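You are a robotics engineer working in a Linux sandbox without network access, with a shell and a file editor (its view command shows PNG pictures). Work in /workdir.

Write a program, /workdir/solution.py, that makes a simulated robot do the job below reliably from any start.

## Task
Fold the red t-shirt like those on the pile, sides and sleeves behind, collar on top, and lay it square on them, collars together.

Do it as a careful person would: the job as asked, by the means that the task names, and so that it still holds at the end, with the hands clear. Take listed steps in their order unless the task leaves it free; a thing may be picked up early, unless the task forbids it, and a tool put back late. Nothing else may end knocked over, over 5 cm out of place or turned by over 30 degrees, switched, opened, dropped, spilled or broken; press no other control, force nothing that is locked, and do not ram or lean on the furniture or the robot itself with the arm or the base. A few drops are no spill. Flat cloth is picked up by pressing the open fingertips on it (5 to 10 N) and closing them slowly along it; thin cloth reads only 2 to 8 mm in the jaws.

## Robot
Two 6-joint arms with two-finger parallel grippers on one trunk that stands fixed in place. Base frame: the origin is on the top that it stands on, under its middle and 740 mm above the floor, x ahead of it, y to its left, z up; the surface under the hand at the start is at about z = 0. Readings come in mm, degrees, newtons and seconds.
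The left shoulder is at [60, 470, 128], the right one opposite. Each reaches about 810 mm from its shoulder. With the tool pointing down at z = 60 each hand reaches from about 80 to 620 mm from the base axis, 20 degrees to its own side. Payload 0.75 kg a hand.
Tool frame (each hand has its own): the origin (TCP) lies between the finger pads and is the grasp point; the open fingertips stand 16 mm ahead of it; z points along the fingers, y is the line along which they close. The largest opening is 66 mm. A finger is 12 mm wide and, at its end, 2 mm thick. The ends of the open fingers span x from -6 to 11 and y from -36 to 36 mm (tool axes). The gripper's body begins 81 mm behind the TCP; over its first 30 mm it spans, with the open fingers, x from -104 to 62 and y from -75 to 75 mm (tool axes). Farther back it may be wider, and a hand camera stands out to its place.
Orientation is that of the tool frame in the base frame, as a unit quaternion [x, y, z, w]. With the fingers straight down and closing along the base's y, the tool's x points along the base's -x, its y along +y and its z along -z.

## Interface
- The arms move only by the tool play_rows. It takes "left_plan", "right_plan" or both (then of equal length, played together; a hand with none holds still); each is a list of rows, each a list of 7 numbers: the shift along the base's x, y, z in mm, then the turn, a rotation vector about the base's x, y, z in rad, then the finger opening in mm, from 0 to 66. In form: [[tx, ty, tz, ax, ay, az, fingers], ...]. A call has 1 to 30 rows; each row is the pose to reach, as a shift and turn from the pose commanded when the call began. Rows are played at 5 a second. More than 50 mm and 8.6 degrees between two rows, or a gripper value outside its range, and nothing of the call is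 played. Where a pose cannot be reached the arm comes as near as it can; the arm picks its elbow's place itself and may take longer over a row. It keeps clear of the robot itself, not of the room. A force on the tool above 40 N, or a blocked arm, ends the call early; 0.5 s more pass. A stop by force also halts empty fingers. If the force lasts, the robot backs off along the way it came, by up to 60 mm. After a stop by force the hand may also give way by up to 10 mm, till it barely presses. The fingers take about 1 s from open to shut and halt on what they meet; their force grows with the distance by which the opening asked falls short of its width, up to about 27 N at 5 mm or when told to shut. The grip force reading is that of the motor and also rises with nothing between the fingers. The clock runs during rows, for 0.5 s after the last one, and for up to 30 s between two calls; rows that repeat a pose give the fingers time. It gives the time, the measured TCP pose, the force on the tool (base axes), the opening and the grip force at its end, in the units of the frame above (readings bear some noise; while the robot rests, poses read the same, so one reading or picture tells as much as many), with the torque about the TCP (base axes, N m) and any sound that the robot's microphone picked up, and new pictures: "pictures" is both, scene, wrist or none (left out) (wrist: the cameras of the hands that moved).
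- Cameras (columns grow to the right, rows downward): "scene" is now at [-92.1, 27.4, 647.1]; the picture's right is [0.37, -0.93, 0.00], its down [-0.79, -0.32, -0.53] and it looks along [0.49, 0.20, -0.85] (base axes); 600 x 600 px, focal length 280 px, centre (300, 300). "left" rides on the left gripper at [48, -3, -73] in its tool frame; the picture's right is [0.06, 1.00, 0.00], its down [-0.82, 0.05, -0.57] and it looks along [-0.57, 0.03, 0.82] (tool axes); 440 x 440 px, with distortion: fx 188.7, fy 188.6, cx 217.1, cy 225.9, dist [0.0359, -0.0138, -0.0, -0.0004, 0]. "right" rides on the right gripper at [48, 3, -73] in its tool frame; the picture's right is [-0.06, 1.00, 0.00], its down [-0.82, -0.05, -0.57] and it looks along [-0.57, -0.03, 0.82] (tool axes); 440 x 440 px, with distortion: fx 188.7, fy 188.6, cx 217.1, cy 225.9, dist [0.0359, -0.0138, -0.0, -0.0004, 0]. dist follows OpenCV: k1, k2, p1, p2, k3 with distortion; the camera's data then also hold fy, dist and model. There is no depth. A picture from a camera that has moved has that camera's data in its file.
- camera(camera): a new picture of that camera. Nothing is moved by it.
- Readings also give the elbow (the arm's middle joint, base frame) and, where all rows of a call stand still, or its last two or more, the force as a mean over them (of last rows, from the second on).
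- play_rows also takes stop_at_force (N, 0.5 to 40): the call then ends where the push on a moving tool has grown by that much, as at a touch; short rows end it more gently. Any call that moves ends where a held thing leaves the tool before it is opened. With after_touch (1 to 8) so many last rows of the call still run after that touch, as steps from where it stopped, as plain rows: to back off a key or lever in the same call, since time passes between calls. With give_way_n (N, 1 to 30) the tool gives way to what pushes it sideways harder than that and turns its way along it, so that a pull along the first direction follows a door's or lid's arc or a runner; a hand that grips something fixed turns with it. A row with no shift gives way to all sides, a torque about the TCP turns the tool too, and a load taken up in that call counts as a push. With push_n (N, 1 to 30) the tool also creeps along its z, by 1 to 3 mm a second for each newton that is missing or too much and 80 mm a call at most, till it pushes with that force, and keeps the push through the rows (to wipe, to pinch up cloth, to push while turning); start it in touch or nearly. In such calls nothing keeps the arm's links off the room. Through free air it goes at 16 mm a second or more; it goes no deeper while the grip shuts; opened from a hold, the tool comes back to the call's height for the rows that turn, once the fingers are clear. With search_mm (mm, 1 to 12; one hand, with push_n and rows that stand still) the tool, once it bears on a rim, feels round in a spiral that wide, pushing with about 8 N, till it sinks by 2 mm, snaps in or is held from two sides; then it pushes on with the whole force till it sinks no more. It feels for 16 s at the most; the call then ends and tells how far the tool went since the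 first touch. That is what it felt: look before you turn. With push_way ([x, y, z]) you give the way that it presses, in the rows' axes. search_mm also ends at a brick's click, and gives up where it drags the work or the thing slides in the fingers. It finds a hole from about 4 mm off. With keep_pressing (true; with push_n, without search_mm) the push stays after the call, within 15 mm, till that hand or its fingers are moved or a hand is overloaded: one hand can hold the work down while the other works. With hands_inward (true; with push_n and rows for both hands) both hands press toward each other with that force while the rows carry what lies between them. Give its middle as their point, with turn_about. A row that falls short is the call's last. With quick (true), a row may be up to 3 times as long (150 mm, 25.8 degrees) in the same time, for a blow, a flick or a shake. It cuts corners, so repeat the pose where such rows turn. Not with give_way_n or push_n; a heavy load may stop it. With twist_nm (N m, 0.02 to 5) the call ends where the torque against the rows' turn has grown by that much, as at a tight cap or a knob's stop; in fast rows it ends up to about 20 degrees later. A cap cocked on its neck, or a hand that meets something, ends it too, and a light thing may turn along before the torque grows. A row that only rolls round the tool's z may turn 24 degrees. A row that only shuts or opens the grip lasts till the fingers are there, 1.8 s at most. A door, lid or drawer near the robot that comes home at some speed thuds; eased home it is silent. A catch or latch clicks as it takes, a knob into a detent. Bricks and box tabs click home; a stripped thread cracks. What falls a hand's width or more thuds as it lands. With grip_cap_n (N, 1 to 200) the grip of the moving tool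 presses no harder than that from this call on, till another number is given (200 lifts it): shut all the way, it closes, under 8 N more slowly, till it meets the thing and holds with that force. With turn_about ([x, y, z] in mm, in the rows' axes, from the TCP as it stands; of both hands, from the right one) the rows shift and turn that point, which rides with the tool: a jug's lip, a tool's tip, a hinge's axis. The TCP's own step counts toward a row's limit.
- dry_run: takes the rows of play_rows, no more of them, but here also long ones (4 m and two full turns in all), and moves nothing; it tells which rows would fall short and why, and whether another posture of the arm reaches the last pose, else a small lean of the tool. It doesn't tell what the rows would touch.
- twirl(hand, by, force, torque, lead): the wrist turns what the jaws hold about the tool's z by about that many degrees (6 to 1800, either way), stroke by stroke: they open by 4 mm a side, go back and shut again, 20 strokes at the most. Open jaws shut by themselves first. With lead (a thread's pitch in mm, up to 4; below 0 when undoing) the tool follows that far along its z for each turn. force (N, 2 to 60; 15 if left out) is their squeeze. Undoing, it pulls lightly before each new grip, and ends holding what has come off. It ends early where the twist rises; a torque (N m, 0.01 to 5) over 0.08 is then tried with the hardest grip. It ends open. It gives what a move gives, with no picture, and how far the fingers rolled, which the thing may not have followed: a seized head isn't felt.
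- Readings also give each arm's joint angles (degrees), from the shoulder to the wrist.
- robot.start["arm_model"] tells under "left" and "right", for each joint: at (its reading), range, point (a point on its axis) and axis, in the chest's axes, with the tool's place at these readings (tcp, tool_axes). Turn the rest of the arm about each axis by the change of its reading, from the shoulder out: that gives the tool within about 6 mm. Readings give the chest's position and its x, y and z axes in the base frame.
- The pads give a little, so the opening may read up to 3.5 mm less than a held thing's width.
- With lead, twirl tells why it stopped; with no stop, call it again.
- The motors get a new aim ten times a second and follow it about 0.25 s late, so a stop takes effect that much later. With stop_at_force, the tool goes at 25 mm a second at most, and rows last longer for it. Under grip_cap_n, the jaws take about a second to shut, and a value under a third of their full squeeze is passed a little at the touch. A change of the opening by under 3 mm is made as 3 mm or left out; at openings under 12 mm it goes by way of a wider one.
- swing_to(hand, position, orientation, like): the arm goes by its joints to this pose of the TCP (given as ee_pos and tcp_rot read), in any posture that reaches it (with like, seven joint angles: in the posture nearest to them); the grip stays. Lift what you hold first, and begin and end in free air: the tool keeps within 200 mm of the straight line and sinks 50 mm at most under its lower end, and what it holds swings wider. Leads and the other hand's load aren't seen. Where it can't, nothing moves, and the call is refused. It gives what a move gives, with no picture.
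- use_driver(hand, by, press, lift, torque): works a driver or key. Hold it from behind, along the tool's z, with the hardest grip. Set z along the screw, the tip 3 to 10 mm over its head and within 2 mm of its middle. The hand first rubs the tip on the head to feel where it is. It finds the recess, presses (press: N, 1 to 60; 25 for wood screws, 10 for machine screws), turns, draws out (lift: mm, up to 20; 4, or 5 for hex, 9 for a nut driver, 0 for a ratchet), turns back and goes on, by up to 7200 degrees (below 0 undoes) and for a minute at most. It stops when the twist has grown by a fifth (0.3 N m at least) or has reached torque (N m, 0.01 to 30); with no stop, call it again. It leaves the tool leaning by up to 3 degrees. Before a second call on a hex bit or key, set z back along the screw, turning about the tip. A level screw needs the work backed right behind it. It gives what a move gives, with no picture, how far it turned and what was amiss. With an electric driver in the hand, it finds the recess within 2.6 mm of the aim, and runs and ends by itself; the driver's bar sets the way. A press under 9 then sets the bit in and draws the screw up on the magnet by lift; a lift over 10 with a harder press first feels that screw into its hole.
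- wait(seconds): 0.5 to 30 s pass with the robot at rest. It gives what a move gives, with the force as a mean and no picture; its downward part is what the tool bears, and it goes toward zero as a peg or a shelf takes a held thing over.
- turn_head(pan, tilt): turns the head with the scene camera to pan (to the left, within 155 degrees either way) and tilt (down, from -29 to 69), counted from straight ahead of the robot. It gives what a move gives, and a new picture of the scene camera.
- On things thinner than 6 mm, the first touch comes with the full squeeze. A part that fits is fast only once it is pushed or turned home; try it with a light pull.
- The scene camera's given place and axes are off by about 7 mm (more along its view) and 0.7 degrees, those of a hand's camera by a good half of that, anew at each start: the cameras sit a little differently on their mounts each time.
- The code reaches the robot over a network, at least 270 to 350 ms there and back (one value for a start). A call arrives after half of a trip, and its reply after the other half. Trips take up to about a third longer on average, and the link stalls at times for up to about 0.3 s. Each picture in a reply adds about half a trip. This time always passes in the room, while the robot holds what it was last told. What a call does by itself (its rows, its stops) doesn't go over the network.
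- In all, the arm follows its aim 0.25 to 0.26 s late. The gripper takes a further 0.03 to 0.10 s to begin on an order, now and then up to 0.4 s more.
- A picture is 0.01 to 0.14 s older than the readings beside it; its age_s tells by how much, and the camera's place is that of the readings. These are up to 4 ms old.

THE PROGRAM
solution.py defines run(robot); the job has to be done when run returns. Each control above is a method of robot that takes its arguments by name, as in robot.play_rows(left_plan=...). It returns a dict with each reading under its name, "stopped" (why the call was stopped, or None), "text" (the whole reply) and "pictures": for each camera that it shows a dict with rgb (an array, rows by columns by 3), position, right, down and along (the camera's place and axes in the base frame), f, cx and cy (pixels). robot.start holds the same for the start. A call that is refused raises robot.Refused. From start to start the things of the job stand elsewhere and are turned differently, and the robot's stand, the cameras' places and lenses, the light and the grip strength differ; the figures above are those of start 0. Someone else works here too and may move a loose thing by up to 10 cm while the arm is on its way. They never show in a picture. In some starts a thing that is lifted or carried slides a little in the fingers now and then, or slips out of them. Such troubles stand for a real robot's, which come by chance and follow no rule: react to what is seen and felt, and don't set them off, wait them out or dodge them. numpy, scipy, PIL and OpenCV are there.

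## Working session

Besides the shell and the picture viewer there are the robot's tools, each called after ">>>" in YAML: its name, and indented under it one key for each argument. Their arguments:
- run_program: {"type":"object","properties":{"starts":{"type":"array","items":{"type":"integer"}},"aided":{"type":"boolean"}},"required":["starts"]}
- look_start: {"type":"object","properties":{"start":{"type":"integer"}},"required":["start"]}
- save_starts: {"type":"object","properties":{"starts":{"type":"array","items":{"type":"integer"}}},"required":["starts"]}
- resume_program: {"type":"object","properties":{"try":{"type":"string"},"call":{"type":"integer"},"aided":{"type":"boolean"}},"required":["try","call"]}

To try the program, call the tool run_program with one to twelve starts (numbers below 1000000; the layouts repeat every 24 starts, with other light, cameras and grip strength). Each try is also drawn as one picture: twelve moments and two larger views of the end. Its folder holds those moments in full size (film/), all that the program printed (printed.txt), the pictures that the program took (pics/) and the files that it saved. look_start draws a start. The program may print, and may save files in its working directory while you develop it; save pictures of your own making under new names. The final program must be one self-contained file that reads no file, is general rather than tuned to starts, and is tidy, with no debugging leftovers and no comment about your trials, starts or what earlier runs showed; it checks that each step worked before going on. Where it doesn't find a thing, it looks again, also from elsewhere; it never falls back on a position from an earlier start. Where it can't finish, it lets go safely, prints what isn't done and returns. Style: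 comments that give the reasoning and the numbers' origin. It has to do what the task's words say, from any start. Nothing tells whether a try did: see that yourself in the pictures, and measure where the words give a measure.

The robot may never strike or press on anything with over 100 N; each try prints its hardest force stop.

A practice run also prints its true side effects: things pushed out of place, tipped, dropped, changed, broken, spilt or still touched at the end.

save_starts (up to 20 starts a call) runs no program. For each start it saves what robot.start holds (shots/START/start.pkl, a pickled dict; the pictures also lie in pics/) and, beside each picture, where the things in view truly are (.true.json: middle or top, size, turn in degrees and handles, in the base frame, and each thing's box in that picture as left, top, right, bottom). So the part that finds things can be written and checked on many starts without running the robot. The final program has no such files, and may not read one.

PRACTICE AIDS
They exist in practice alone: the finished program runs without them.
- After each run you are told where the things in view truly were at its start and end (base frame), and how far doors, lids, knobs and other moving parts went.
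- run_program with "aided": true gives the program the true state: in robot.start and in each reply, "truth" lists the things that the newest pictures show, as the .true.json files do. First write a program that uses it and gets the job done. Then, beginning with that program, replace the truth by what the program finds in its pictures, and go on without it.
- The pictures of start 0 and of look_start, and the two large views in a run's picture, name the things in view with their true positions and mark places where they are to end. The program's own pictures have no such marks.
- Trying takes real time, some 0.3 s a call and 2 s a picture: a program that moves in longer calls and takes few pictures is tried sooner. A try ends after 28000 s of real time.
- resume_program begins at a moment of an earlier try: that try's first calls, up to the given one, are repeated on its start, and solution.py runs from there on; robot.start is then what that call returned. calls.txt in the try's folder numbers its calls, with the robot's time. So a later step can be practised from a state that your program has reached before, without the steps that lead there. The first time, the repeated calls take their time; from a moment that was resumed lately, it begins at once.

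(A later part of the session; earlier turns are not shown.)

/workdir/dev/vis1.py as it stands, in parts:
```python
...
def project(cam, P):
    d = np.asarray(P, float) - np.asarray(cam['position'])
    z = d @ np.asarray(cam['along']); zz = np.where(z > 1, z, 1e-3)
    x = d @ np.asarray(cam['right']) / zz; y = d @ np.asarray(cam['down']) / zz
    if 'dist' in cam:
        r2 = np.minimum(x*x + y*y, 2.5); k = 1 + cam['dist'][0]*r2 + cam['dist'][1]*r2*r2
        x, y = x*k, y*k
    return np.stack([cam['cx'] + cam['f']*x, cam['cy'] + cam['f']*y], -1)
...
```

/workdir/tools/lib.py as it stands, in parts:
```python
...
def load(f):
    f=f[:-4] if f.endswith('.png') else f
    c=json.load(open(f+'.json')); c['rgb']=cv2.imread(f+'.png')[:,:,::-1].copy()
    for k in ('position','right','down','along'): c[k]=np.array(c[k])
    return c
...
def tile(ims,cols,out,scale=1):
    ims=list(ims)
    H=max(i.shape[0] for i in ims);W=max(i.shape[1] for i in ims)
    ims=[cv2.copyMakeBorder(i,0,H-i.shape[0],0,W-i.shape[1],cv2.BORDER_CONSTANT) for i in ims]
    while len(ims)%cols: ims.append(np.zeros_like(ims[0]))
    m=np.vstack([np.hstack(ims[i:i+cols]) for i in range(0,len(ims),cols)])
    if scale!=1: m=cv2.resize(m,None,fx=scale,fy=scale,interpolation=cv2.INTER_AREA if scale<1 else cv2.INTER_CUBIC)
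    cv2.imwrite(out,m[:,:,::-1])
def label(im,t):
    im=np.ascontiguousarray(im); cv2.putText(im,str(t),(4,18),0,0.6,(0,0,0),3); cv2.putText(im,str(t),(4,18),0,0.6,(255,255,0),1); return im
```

```bash
cd /workdir; cat dev/exp3.py; cat tools/mont.py
```

```text
def shirt_top(b):
    cam = b.last['pictures']['scene']
    red, sun = red_mask(cam['rgb'])
    m = top_view(cam, 0, ((red | sun) * 255).astype(np.uint8)) > 127
    return m
def inward(m, p, r=70):
    d = np.stack([GX - p[0], GY - p[1]], -1)
    k = m & (np.linalg.norm(d, axis=-1) < r)
    return unit(d[k].mean(0)) if k.any() else np.array([1., 0])
def grasp_rot(h, p, u):
    """closing along u, roll nearest to neutral"""
    yaw = math.degrees(math.atan2(u[1], u[0])) + 90
    br = bearing(h, p)
    yaw = br + (yaw - br + 90) % 180 - 90
    for tilt in (0, 10, 20, 30, 40):
        R = tool(h, p, tilt, yaw - br)
        q = ik(h, np.r_[p[:2], 100], R)
        if q is not None and q[2] > 28: break
    return R
def pinch(b, h, c, u, inset, gap, mode):
    p = np.r_[c[:2] + inset * u, 0]
    R = grasp_rot(h, p, u)
    b.go({h: (p + [0, 0, 140], R, gap)}, {h: (p + [0, 0, 45], R, gap)}, {'rows': 1}, quick=True, pictures='wrist'); b.show('above', h)
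    if mode == 'push':
        b.go({h: (p + [0, 0, 20], R, gap)}, {'rows': 2}, {h: (None, None, 0), 'rows': 5, 'ramp': 1}, {'rows': 1}, push_n=6, pictures='wrist')
    else:
        b.go({h: (p + [0, 0, 20], R, gap)}, {h: (p + [0, 0, mode], R, gap)}, {'rows': 1}, {h: (None, None, 0), 'rows': 5, 'ramp': 1}, {'rows': 1}, pictures='wrist')
    b.show('shut', h)
    return p, R
def run(robot):
    b = Bot(robot); b.take(robot.start)
    c = b.tr(); mid = np.array(b.truth['centre'])
    key = {90: 0, 93: 1, 105: 2, 74: 3, 144: 4, 174: 5, 15: 6, 92: 7, 85: 8, 22: 9, 81: 10, 51: 11}[int(mid[0])]
    mode = ['push', 10, 6][key % 3]; inset = [30, 18][(key // 3) % 2]; direct = key % 2 == 0
    back = [t['centre'][0] for t in robot.start['truth'] if 'bottle' in t['name']][0] + 70
    print('mode', mode, 'inset', inset, 'direct', direct, 'back', back)
    try:
        b.head(15, 55)
    except robot.Refused as e:
        print('refused', e); return
    print(b.last['pictures']['scene']['position'])
    m = shirt_top(b); c = b.tr()
    u = inward(m, c[3], 45)
    p, R = pinch(b, 'left', c[3], u, inset, 50, mode)
    X = back - 200
    q1 = [X, 30, 570]; q2 = [X, 150, 380]; q3 = [X, 400, 200]
    b.go({'left': (p + [0, 0, 150], R, 0)}, {'left': ([X - 50, 200, 570], tool('left', [X - 50, 200], 80), 0), 'v': 400}, {'left': (q1, tool('left', q1, 80), 0), 'v': 300}, {'rows': 4}, quick=True, pictures='scene'); b.show('up', 'left'); b.tr()
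    if b.last['left_grip_width'] < 0.3: return
    b.go({'left': ([X, 50, 480], tool('left', q1, 70), 0), 'v': 250}, {'left': (q2, tool('left', q2, 50), 0), 'v': 300}, {'left': (q3, tool('left', q3, 20), 0), 'v': 300}, {'rows': 1}, quick=True, pictures='scene'); b.show('trail', 'left')
    c = b.tr(); m = shirt_top(b)
    YC = 190
    def spread(w):
        L = [X, YC + w / 2, 450]; Rr = [X, YC - w / 2, 450]
        L0 = [X, YC + w / 2 - 40, 300]; R0 = [X, YC - w / 2 + 40, 300]
        b.go({'right': (b.cmd['right'][0] + [0, 0, 80], None, 0), 'left': (b.cmd['left'][0] + [0, -20, 30], None, 0)},
             {'left': (L0, tool('left', L0, 20), 0), 'right': (R0, tool('right', R0, 30), 0), 'v': 300},
             {'left': (L, tool('left', L, 35), 0), 'right': (Rr, tool('right', Rr, 50), 0), 'v': 250}, {'rows': 3}, quick=True, pictures='scene'); b.show('spread'); b.tr()
    def lay(w, zl, xe):
        legs = []
        for x, z, t in ((back - 110, 450, 1), (back - 120, 380, .9), ((back - 120 + xe) / 2, 190, .4), (xe, 30, 0)):
            L = [x, YC + w / 2, max(z, zl)]; Rr = [x, YC - w / 2, z]
            legs.append({'left': (L, tool('left', L, 45 * t), 0), 'right': (Rr, tool('right', Rr, 60 * t), 0), 'v': 300})
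        b.go(*legs, {'rows': 1}, quick=True, pictures='scene'); b.show('laid'); b.tr()
    if not direct:
        pinch(b, 'right', c[1], inward(m, c[1]), inset, 50, mode)
        spread(440)
        if b.last['right_grip_width'] < 0.3: return
        lay(440, 60, 210)
        b.go({'right': (None, None, 50), 'rows': 3}, {'right': ([200, -150, 200], down(40), 50)}, quick=True, pictures='scene')
        c = b.tr(); m = shirt_top(b)
        return
    pinch(b, 'right', c[2], inward(m, c[2]), inset, 50, mode)
    w = 470 - 2 * inset - 10
    spread(w)
    if b.last['right_grip_width'] < 0.3: return
    lay(w, 30, max(back - 430, 170))
    b.go({'right': (None, None, 50), 'left': (None, None, 50), 'rows': 3}, {'right': (b.cmd['right'][0] + [0, -20, 100], None, 50), 'left': (b.cmd['left'][0] + [0, 20, 100], None, 50)},
         {'right': ([250, -200, 250], down(40), 50), 'left': ([300, 560, 250], down(20), 50)}, quick=True, pictures='scene')
    b.tr(); b.show('end')
import sys,glob,cv2,numpy as np,os
# usage: mont.py out cols size files...
out,cols,size=sys.argv[1],int(sys.argv[2]),int(sys.argv[3])
fs=sys.argv[4:]
ims=[]
for f in fs:
    im=cv2.imread(f)
    s=size/max(im.shape[:2])
    im=cv2.resize(im,None,fx=s,fy=s,interpolation=cv2.INTER_AREA if s<1 else cv2.INTER_CUBIC)
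    lab=f.split('/')[1].split('_',1)[-1]+' '+os.path.basename(f)[:-4] if f.startswith('runs') else os.path.basename(f)[:-4]
    cv2.putText(im,lab,(3,14),0,0.45,(0,0,0),3);cv2.putText(im,lab,(3,14),0,0.45,(0,255,255),1)
    ims.append(im)
H=max(i.shape[0] for i in ims);W=max(i.shape[1] for i in ims)
ims=[cv2.copyMakeBorder(i,0,H-i.shape[0],0,W-i.shape[1],cv2.BORDER_CONSTANT) for i in ims]
while len(ims)%cols: ims.append(np.zeros_like(ims[0]))
cv2.imwrite(out,np.vstack([np.hstack(ims[i:i+cols]) for i in range(0,len(ims),cols)]))
```

View /workdir/start0/pics/000_scene.png

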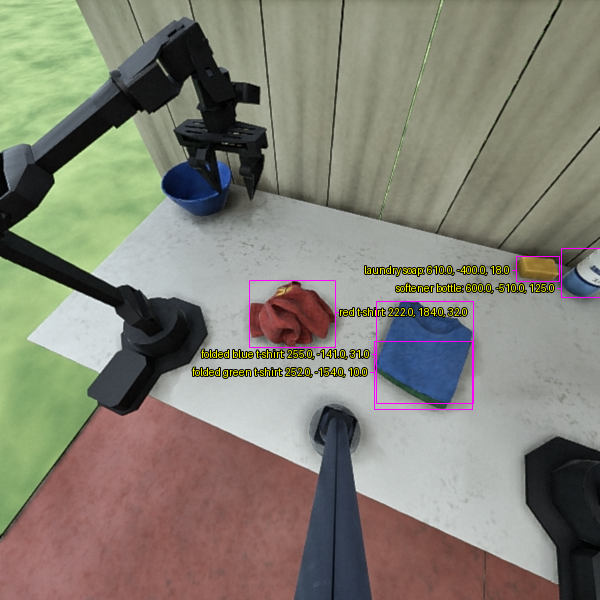

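```bash
cd /workdir; ls runs/007_start9/pics; cat runs/007_start9/printed.txt | cut -c1-260; cat shots/0/pics/000_scene.true.json | head -c 3000
```

```text
000_left.json
000_left.png
000_right.json
000_right.png
000_scene.json
000_scene.png
001_scene.json
001_scene.png
002_left.json
002_left.png
003_left.json
003_left.png
005_scene.json
005_scene.png
006_scene.json
006_scene.png
007_right.json
007_right.png
008_right.json
008_right.png
010_scene.json
010_scene.png
011_scene.json
011_scene.png
012_scene.json
012_scene.png
   truth [[-20.0, 227.0, 2.0], [17.0, 196.0, 1.0], [41.0, 119.0, 1.0], [50.0, 314.0, 4.0]] [79.0, 216.0, 2.0] 0.21 103.0
mode push inset 18 direct False back 570.0
[-85.8  20.  650.9]
   truth [[-20.0, 227.0, 2.0], [17.0, 196.0, 1.0], [41.0, 119.0, 1.0], [50.0, 314.0, 4.0]] [79.0, 216.0, 2.0] 0.21 103.0
above left t 3.7 real 10 [36.8, 299.1, 48.2] cmd [ 36.8 301.8  45. ] [0.2, -0.4, 5.0] w 49.9 0.1 None
shut left t 12.0 real 74 [36.6, 298.5, 18.2] cmd [ 36.6 298.5  18.2] [0.0, 0.9, 12.8] w 2.2 5.8 None
up left t 16.1 real 104 [370.9, 26.6, 561.3] cmd [370.  30. 570.] [-6.2, 10.5, -14.4] w 2.2 5.6 None
   truth [[460.0, 63.0, 193.0], [386.0, 123.0, 44.0], [455.0, 46.0, 75.0], [383.0, 9.0, 531.0]] [423.0, 59.0, 305.0] 0.15 547.0
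trail left t 19.4 real 126 [367.9, 398.6, 198.7] cmd [370. 400. 200.] [0.3, -0.6, 2.5] w 2.2 5.6 None
   truth [[404.0, 190.0, 3.0], [332.0, -20.0, 4.0], [468.0, 61.0, 3.0], [362.0, 407.0, 175.0]] [343.0, 261.0, 13.0] 0.45 186.0
above right t 21.8 real 142 [335.3, -0.4, 45.2] cmd [338.4  -3.2  45. ] [1.4, 2.5, 4.7] w 49.9 0.0 None
shut right t 26.4 real 171 [336.7, 2.3, 18.4] cmd [336.7   2.3  18.4] [-3.6, -6.1, 5.3] w 3.7 27.0 None
spread left t 29.7 real 195 [372.1, 406.8, 445.1] cmd [370. 410. 450.] [-5.5, -0.4, -9.6] w 2.2 6.1 None
spread right t 29.7 real 195 [374.4, -24.8, 432.0] cmd [370. -30. 450.] [-2.9, -1.4, -9.1] w 3.5 27.2 None
   truth [[369.0, 139.0, 181.0], [386.0, -21.0, 418.0], [412.0, 66.0, 122.0], [369.0, 413.0, 418.0]] [385.0, 308.0, 197.0] 0.26 433.0
laid left t 33.4 real 224 [209.1, 408.5, 58.5] cmd [210. 410.  60.] [0.8, -1.3, 4.6] w 2.2 5.5 None
laid right t 33.4 real 224 [210.9, -34.4, 26.5] cmd [210. -30.  30.] [0.2, 1.9, 3.1] w 3.5 27.4 None
   truth [[366.0, 120.0, 2.0], [218.0, -43.0, 13.0], [489.0, 66.0, 3.0], [201.0, 425.0, 41.0]] [402.0, 306.0, 2.0] 0.65 55.0
   truth [[366.0, 120.0, 2.0], [210.0, -65.0, 11.0], [489.0, 66.0, 4.0], [200.0, 425.0, 41.0]] [402.0, 306.0, 2.0] 0.67 54.0
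{"time_s": 0.0, "things": [{"name": "red t-shirt", "centre": [222.0, 184.0, 32.0], "corners": [[332.0, 203.0, 7.0], [217.0, 302.0, 15.0], [131.0, 198.0, 31.0], [249.0, 78.0, 4.0]], "top_z": 103.0, "own_corners": [[177.0, 192.0, 2.0], [220.0, 171.0, 1.0], [262.0, 101.0, 1.0], [225.0, 293.0, 4.0]], "lies_open": 0.21, "neck": [276.0, 205.0, 2.0], "box": [249, 280, 335, 347]}, {"name": "softener bottle", "centre": [600.0, -510.0, 125.0], "size": [80.0, 76.0, 250.0], "yaw": -98.0, "tilt": 0, "foot_top_z": [0.0, 250.0], "box": [561, 248, 600, 297]}, {"name": "laundry soap", "centre": [610.0, -400.0, 18.0], "size": [84.0, 56.0, 36.0], "yaw": -78.0, "tilt": 0, "foot_top_z": [0.0, 36.0], "box": [516, 256, 559, 281]}, {"name": "folded blue t-shirt", "centre": [255.0, -141.0, 31.0], "size": [189.0, 229.0, 21.0], "yaw": -99.0, "tilt": 0, "foot_top_z": [21.0, 42.0], "box": [376, 301, 473, 403]}, {"name": "folded green t-shirt", "centre": [252.0, -154.0, 10.0], "size": [189.0, 229.0, 21.0], "yaw": -101.0, "tilt": 0, "foot_top_z": [-2.0, 22.0], "box": [374, 341, 472, 409]}]}
```

View /workdir/runs/007_start9/film.png

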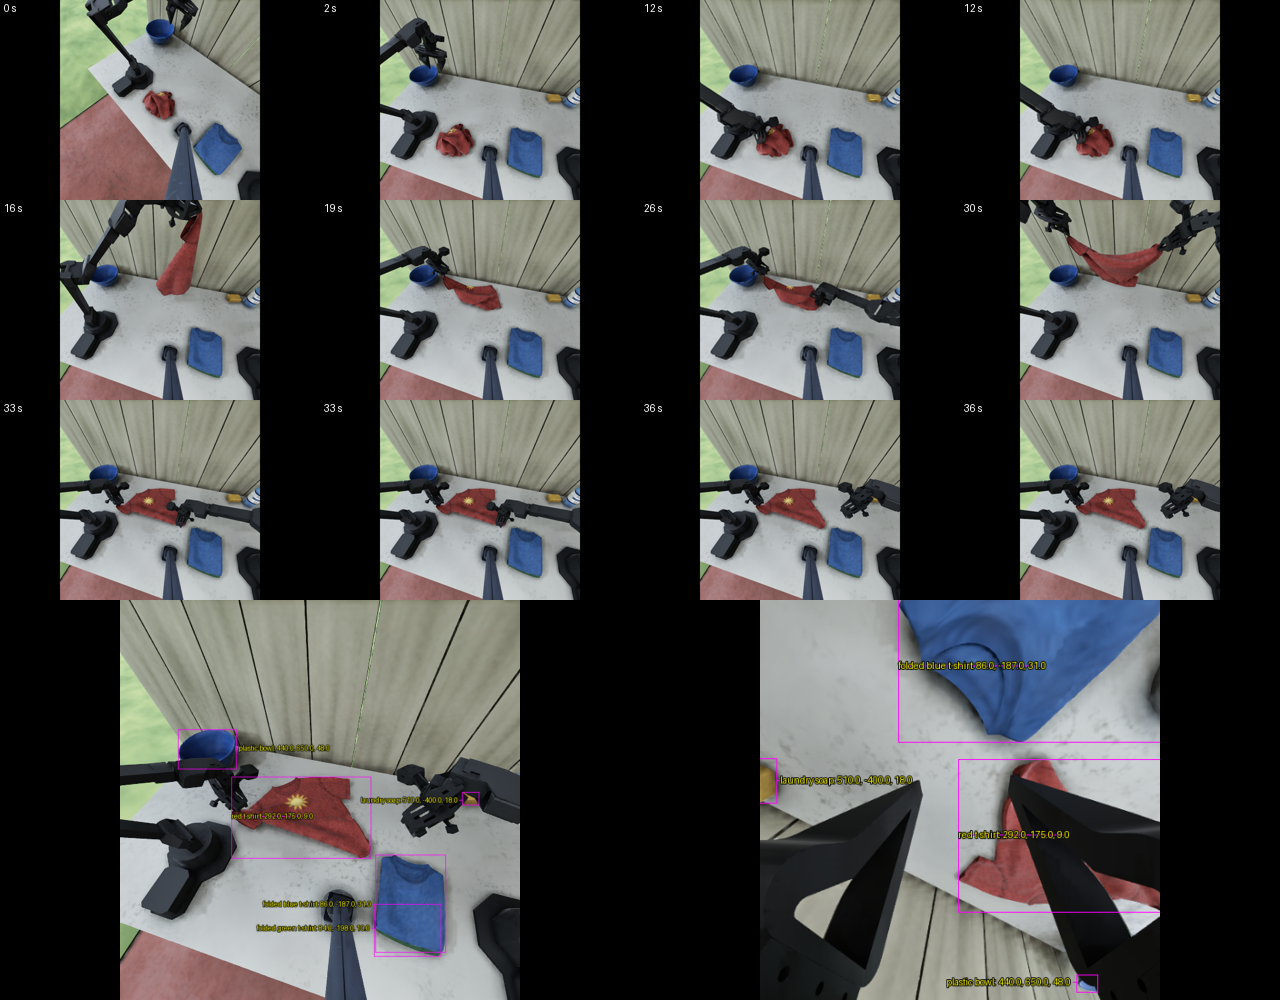

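```bash
cd /workdir; cat > /tmp/lay.py <<'E'
exec(open('/workdir/tools/lib.py').read())
for n in range(24):
    T={}
    for f in glob.glob(f'shots/{n}/pics/*.true.json'):
        for t in json.load(open(f))['things']: T[t['name']]=t
    b=T['folded blue t-shirt']; r=T['red t-shirt']; 
    bot=T.get('softener bottle'); bowl=T.get('plastic bowl')
    a=math.radians(b['yaw']+90); u=np.array([math.cos(a),math.sin(a)]); v=np.array([-u[1],u[0]])
    cs=np.array([np.array(b['centre'][:2])+i*u*114+j*v*95 for i in(-1,1) for j in (-1,1)])
    print(n,'back',bot and bot['centre'][0]+70,'pile',b['centre'][:2],b['yaw']+90,'ymax',cs[cs[:,1].argmax()].round(),'xmax %.0f'%cs[:,0].max(),'heap',r['centre'][:2],'A',r['own_corners'][3][:2],'bowl',bowl and bowl['centre'][:2])
E
python3 /tmp/lay.py; ls out | head -50
```

```text
0 back 670.0 pile [255.0, -141.0] -9.0 ymax [157. -29.] xmax 382 heap [222.0, 184.0] A [225.0, 293.0] bowl None
1 back 620.0 pile [118.0, -197.0] 11.0 ymax [212. -82.] xmax 248 heap [90.0, 149.0] A [78.0, 257.0] bowl [490.0, 600.0]
2 back 570.0 pile [176.0, -184.0] 26.0 ymax [237. -49.] xmax 320 heap [51.0, 211.0] A [26.0, 317.0] bowl [440.0, 650.0]
3 back 670.0 pile [182.0, -163.0] -2.0 ymax [ 71. -64.] xmax 299 heap [169.0, 197.0] A [182.0, 305.0] bowl [540.0, 650.0]
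4 back 570.0 pile [79.0, -213.0] -7.0 ymax [ -23. -105.] xmax 204 heap [93.0, 211.0] A [105.0, 319.0] bowl None
a.png
b.png
starts0.png
starts1.png
starts2.png
starts3.pngTraceback (most recent call last):
  File "/tmp/lay.py", line 6, in <module>
    b=T['folded blue t-shirt']; r=T['red t-shirt'];
      ~^^^^^^^^^^^^^^^^^^^^^^^
KeyError: 'folded blue t-shirt'
```

```bash
cd /workdir; cat > /tmp/lay.py <<'E'
exec(open('/workdir/tools/lib.py').read())
for n in range(24):
    T={}
    for m in [k for k in map(int,os.listdir('shots')) if k%24==n]:
      for f in glob.glob(f'shots/{m}/pics/*.true.json'):
        for t in json.load(open(f))['things']: T[t['name']]=t
    b=T.get('folded blue t-shirt'); r=T['red t-shirt']; 
    if b is None: print(n,list(T)); continue
    bot=T.get('softener bottle'); bowl=T.get('plastic bowl')
    a=math.radians(b['yaw']+90); u=np.array([math.cos(a),math.sin(a)]); v=np.array([-u[1],u[0]])
    cs=np.array([np.array(b['centre'][:2])+i*u*114+j*v*95 for i in(-1,1) for j in (-1,1)])
    print(n,'back',bot and bot['centre'][0]+70,'pile',b['centre'][:2],b['yaw']+90,'ymax',cs[cs[:,1].argmax()].round(),'xmax %.0f'%cs[:,0].max(),'heap',r['centre'][:2],'A',r['own_corners'][3][:2],'bowl',bowl and bowl['centre'][:2])
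E
python3 /tmp/lay.py
```

```text
0 back 670.0 pile [255.0, -141.0] -9.0 ymax [157. -29.] xmax 382 heap [222.0, 184.0] A [225.0, 293.0] bowl [540.0, 650.0]
1 back 620.0 pile [118.0, -197.0] 11.0 ymax [212. -82.] xmax 248 heap [90.0, 149.0] A [78.0, 257.0] bowl [490.0, 600.0]
2 back 570.0 pile [176.0, -184.0] 26.0 ymax [237. -49.] xmax 320 heap [51.0, 211.0] A [26.0, 317.0] bowl [440.0, 650.0]
3 back 670.0 pile [182.0, -163.0] -2.0 ymax [ 71. -64.] xmax 299 heap [169.0, 197.0] A [182.0, 305.0] bowl [540.0, 650.0]
4 back 570.0 pile [79.0, -213.0] -7.0 ymax [ -23. -105.] xmax 204 heap [93.0, 211.0] A [105.0, 319.0] bowl None
5 ['red t-shirt', 'softener bottle', 'laundry soap']
6 back 620.0 pile [215.0, -131.0] 14.0 ymax [303. -11.] xmax 349 heap [129.0, 221.0] A [149.0, 328.0] bowl [490.0, 650.0]
7 ['red t-shirt', 'softener bottle', 'laundry soap', 'plastic bowl']
8 back 620.0 pile [134.0, -191.0] 19.0 ymax [211. -64.] xmax 273 heap [74.0, 167.0] A [71.0, 276.0] bowl [490.0, 700.0]
9 ['red t-shirt', 'softener bottle', 'laundry soap', 'plastic bowl']
10 back 620.0 pile [70.0, -214.0] 2.0 ymax [ 181. -115.] xmax 187 heap [144.0, 50.0] A [128.0, 157.0] bowl None
11 back 670.0 pile [78.0, -225.0] 3.0 ymax [ 187. -124.] xmax 197 heap [174.0, 90.0] A [148.0, 195.0] bowl [540.0, 650.0]
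12 ['red t-shirt', 'softener bottle', 'laundry soap', 'plastic bowl']
13 ['red t-shirt', 'softener bottle', 'laundry soap', 'plastic bowl']
14 back 620.0 pile [185.0, -183.0] 23.0 ymax [253. -51.] xmax 327 heap [110.0, 143.0] A [71.0, 244.0] bowl [490.0, 700.0]
15 back 620.0 pile [213.0, -150.0] 9.0 ymax [311. -38.] xmax 340 heap [112.0, 170.0] A [134.0, 276.0] bowl None
16 back 570.0 pile [107.0, -203.0] -28.0 ymax [ 51. -66.] xmax 252 heap [15.0, 179.0] A [-18.0, 283.0] bowl None
17 back 670.0 pile [243.0, -93.0] -23.0 ymax [175.  39.] xmax 385 heap [243.0, 183.0] A [197.0, 281.0] bowl [540.0, 650.0]
18 back 620.0 pile [138.0, -198.0] 22.0 ymax [208. -67.] xmax 279 heap [92.0, 149.0] A [95.0, 257.0] bowl [490.0, 600.0]
19 ['red t-shirt', 'softener bottle', 'laundry soap', 'plastic bowl']
20 ['red t-shirt', 'softener bottle', 'laundry soap', 'plastic bowl']
21 back 670.0 pile [208.0, -114.0] 2.0 ymax [319. -15.] xmax 325 heap [101.0, 155.0] A [128.0, 260.0] bowl [540.0, 650.0]
22 ['red t-shirt', 'softener bottle', 'laundry soap', 'plastic bowl']
23 back 620.0 pile [104.0, -200.0] 21.0 ymax [176. -70.] xmax 244 heap [85.0, 159.0] A [71.0, 266.0] bowl [490.0, 600.0]
```

```bash
cd /workdir; cat > /tmp/a.py <<'E'
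exec(open('/workdir/tools/lib.py').read())
ims=[]
for d in sorted(glob.glob('runs/007_*')):
    f=d+'/pics/001_scene.png'
    if not os.path.exists(f): continue
    c=load(f); ims.append(label(c['rgb'],d[9:]))
tile(ims,4,'out/a.png',0.62)
E
python3 /tmp/a.py
```

```text
(no output)
```

View /workdir/out/a.png

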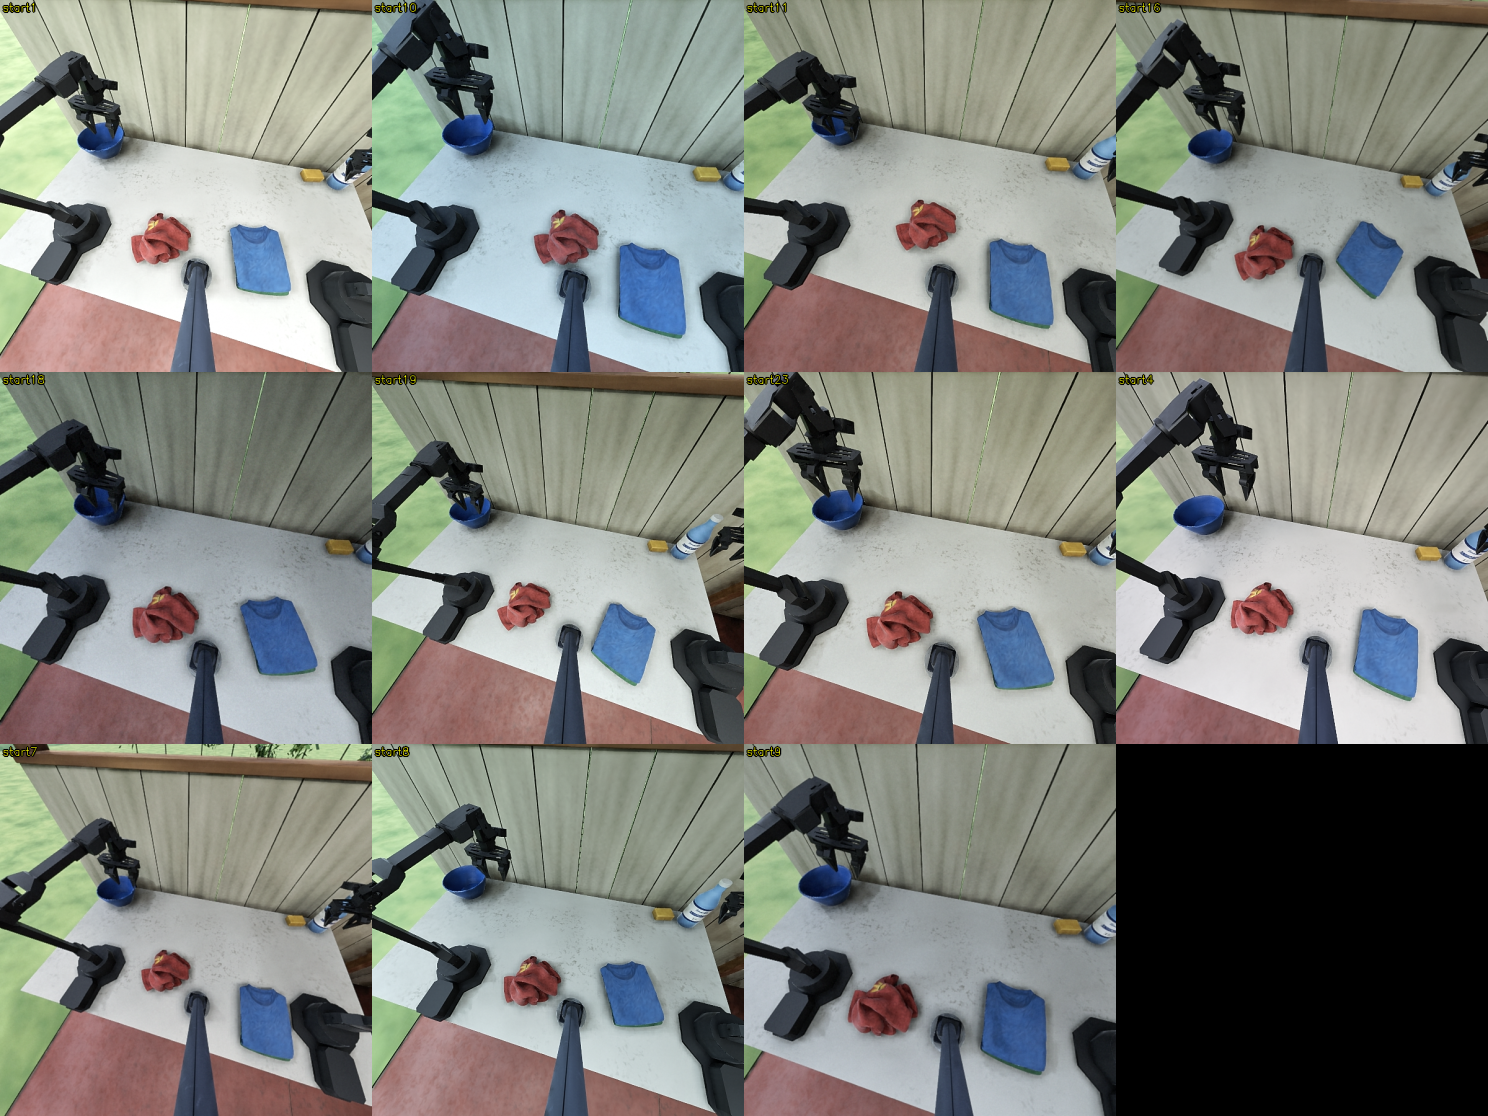

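```bash
cd /workdir; grep -l "body" runs/007*/printed.txt; grep -h -B3 -A2 "body" runs/007*/printed.txt | cut -c1-400; cat > /tmp/a.py <<'E'
exec(open('/workdir/tools/lib.py').read())
ims=[]
for d in sorted(glob.glob('runs/007_*')):
    fs=sorted(glob.glob(d+'/pics/*_left.png'))
    if len(fs)<2: continue
    c=load(fs[1]); ims.append(label(c['rgb'],d[9:]))
tile(ims,4,'out/a.png',0.8)
E
python3 /tmp/a.py
```

```text
runs/007_start19/printed.txt
[-85.9  19.9 650.9]
   truth [[37.0, 192.0, 2.0], [85.0, 191.0, 1.0], [153.0, 146.0, 1.0], [37.0, 304.0, 4.0]] [121.0, 246.0, 2.0] 0.21 103.0
above left t 4.0 real 9 [34.1, 284.5, 48.8] cmd [ 32.9 286.5  45. ] [-0.2, -1.1, 5.4] w 50.0 0.0 None
ODD None ["left hand out of reach, approached as far as the arm can: row 2 (row 2: the arm would meet the robot's body; short by 4.0 mm and 0.0 degrees)"]
shut left t 5.6 real 27 [34.1, 284.4, 18.5] cmd [ 34.1 284.4  18.5] [-0.5, 0.1, 7.7] w 49.8 0.0 None
up left t 9.8 real 48 [421.6, 27.7, 558.9] cmd [420.  30. 570.] [-9.7, 9.9, -14.9] w 0.0 22.8 None
```

View /workdir/out/a.png

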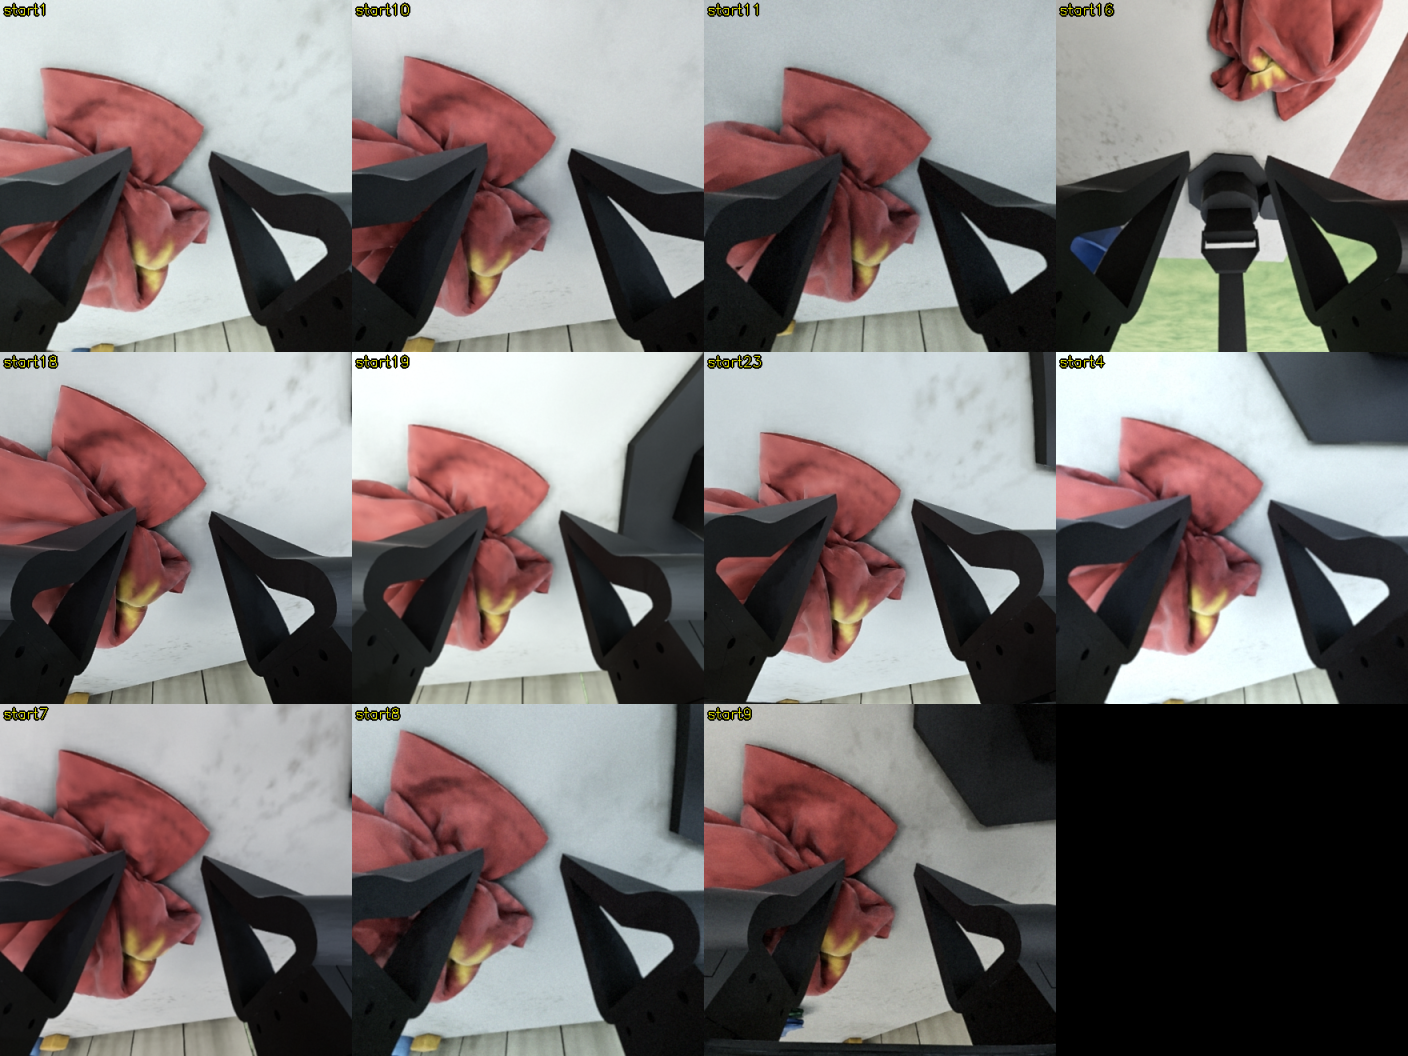

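```bash
cd /workdir; cat > /tmp/a.py <<'E'
exec(open('/workdir/tools/lib.py').read())
ims=[]
for d in sorted(glob.glob('runs/007_*')):
    f=d+'/pics/001_scene.png'
    if not os.path.exists(f): continue
    c=load(f); n=int(d.split('start')[1])
    T={}
    for m in [k for k in map(int,os.listdir('shots')) if k%24==n]:
      for g in glob.glob(f'shots/{m}/pics/*.true.json'):
        for t in json.load(open(g))['things']: T[t['name']]=t
    b=T.get('folded blue t-shirt')
    if not b: continue
    a=math.radians(b['yaw']+90); u=np.array([math.cos(a),math.sin(a),0]); v=np.array([-u[1],u[0],0])
    I,J=np.meshgrid(np.arange(170,-170,-1.),np.arange(150,-150,-1.),indexing='ij')
    P=np.r_[b['centre'][:2],40]+I[...,None]*u+J[...,None]*v
    uv=project(c,P).astype(np.float32); im=cv2.remap(c['rgb'],uv[...,0],uv[...,1],cv2.INTER_CUBIC)
    cv2.rectangle(im,(150-95,170-114),(150+95,170+114),(255,0,255),1)
    ims.append(label(im,n))
tile(ims,4,'out/a.png',1.2)
E
python3 /tmp/a.py; grep -h -i "command" runs/007_start9/calls.txt | head; head -c 1500 runs/007_start9/calls.txt
```

```text
1 1.6 s turn_head
2 3.7 s play_rows
3 12.0 s play_rows
4 16.1 s play_rows
5 19.4 s play_rows
6 21.8 s play_rows
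7 26.4 s play_rows
8 29.7 s play_rows
9 33.4 s play_rows
10 36.0 s play_rows
```

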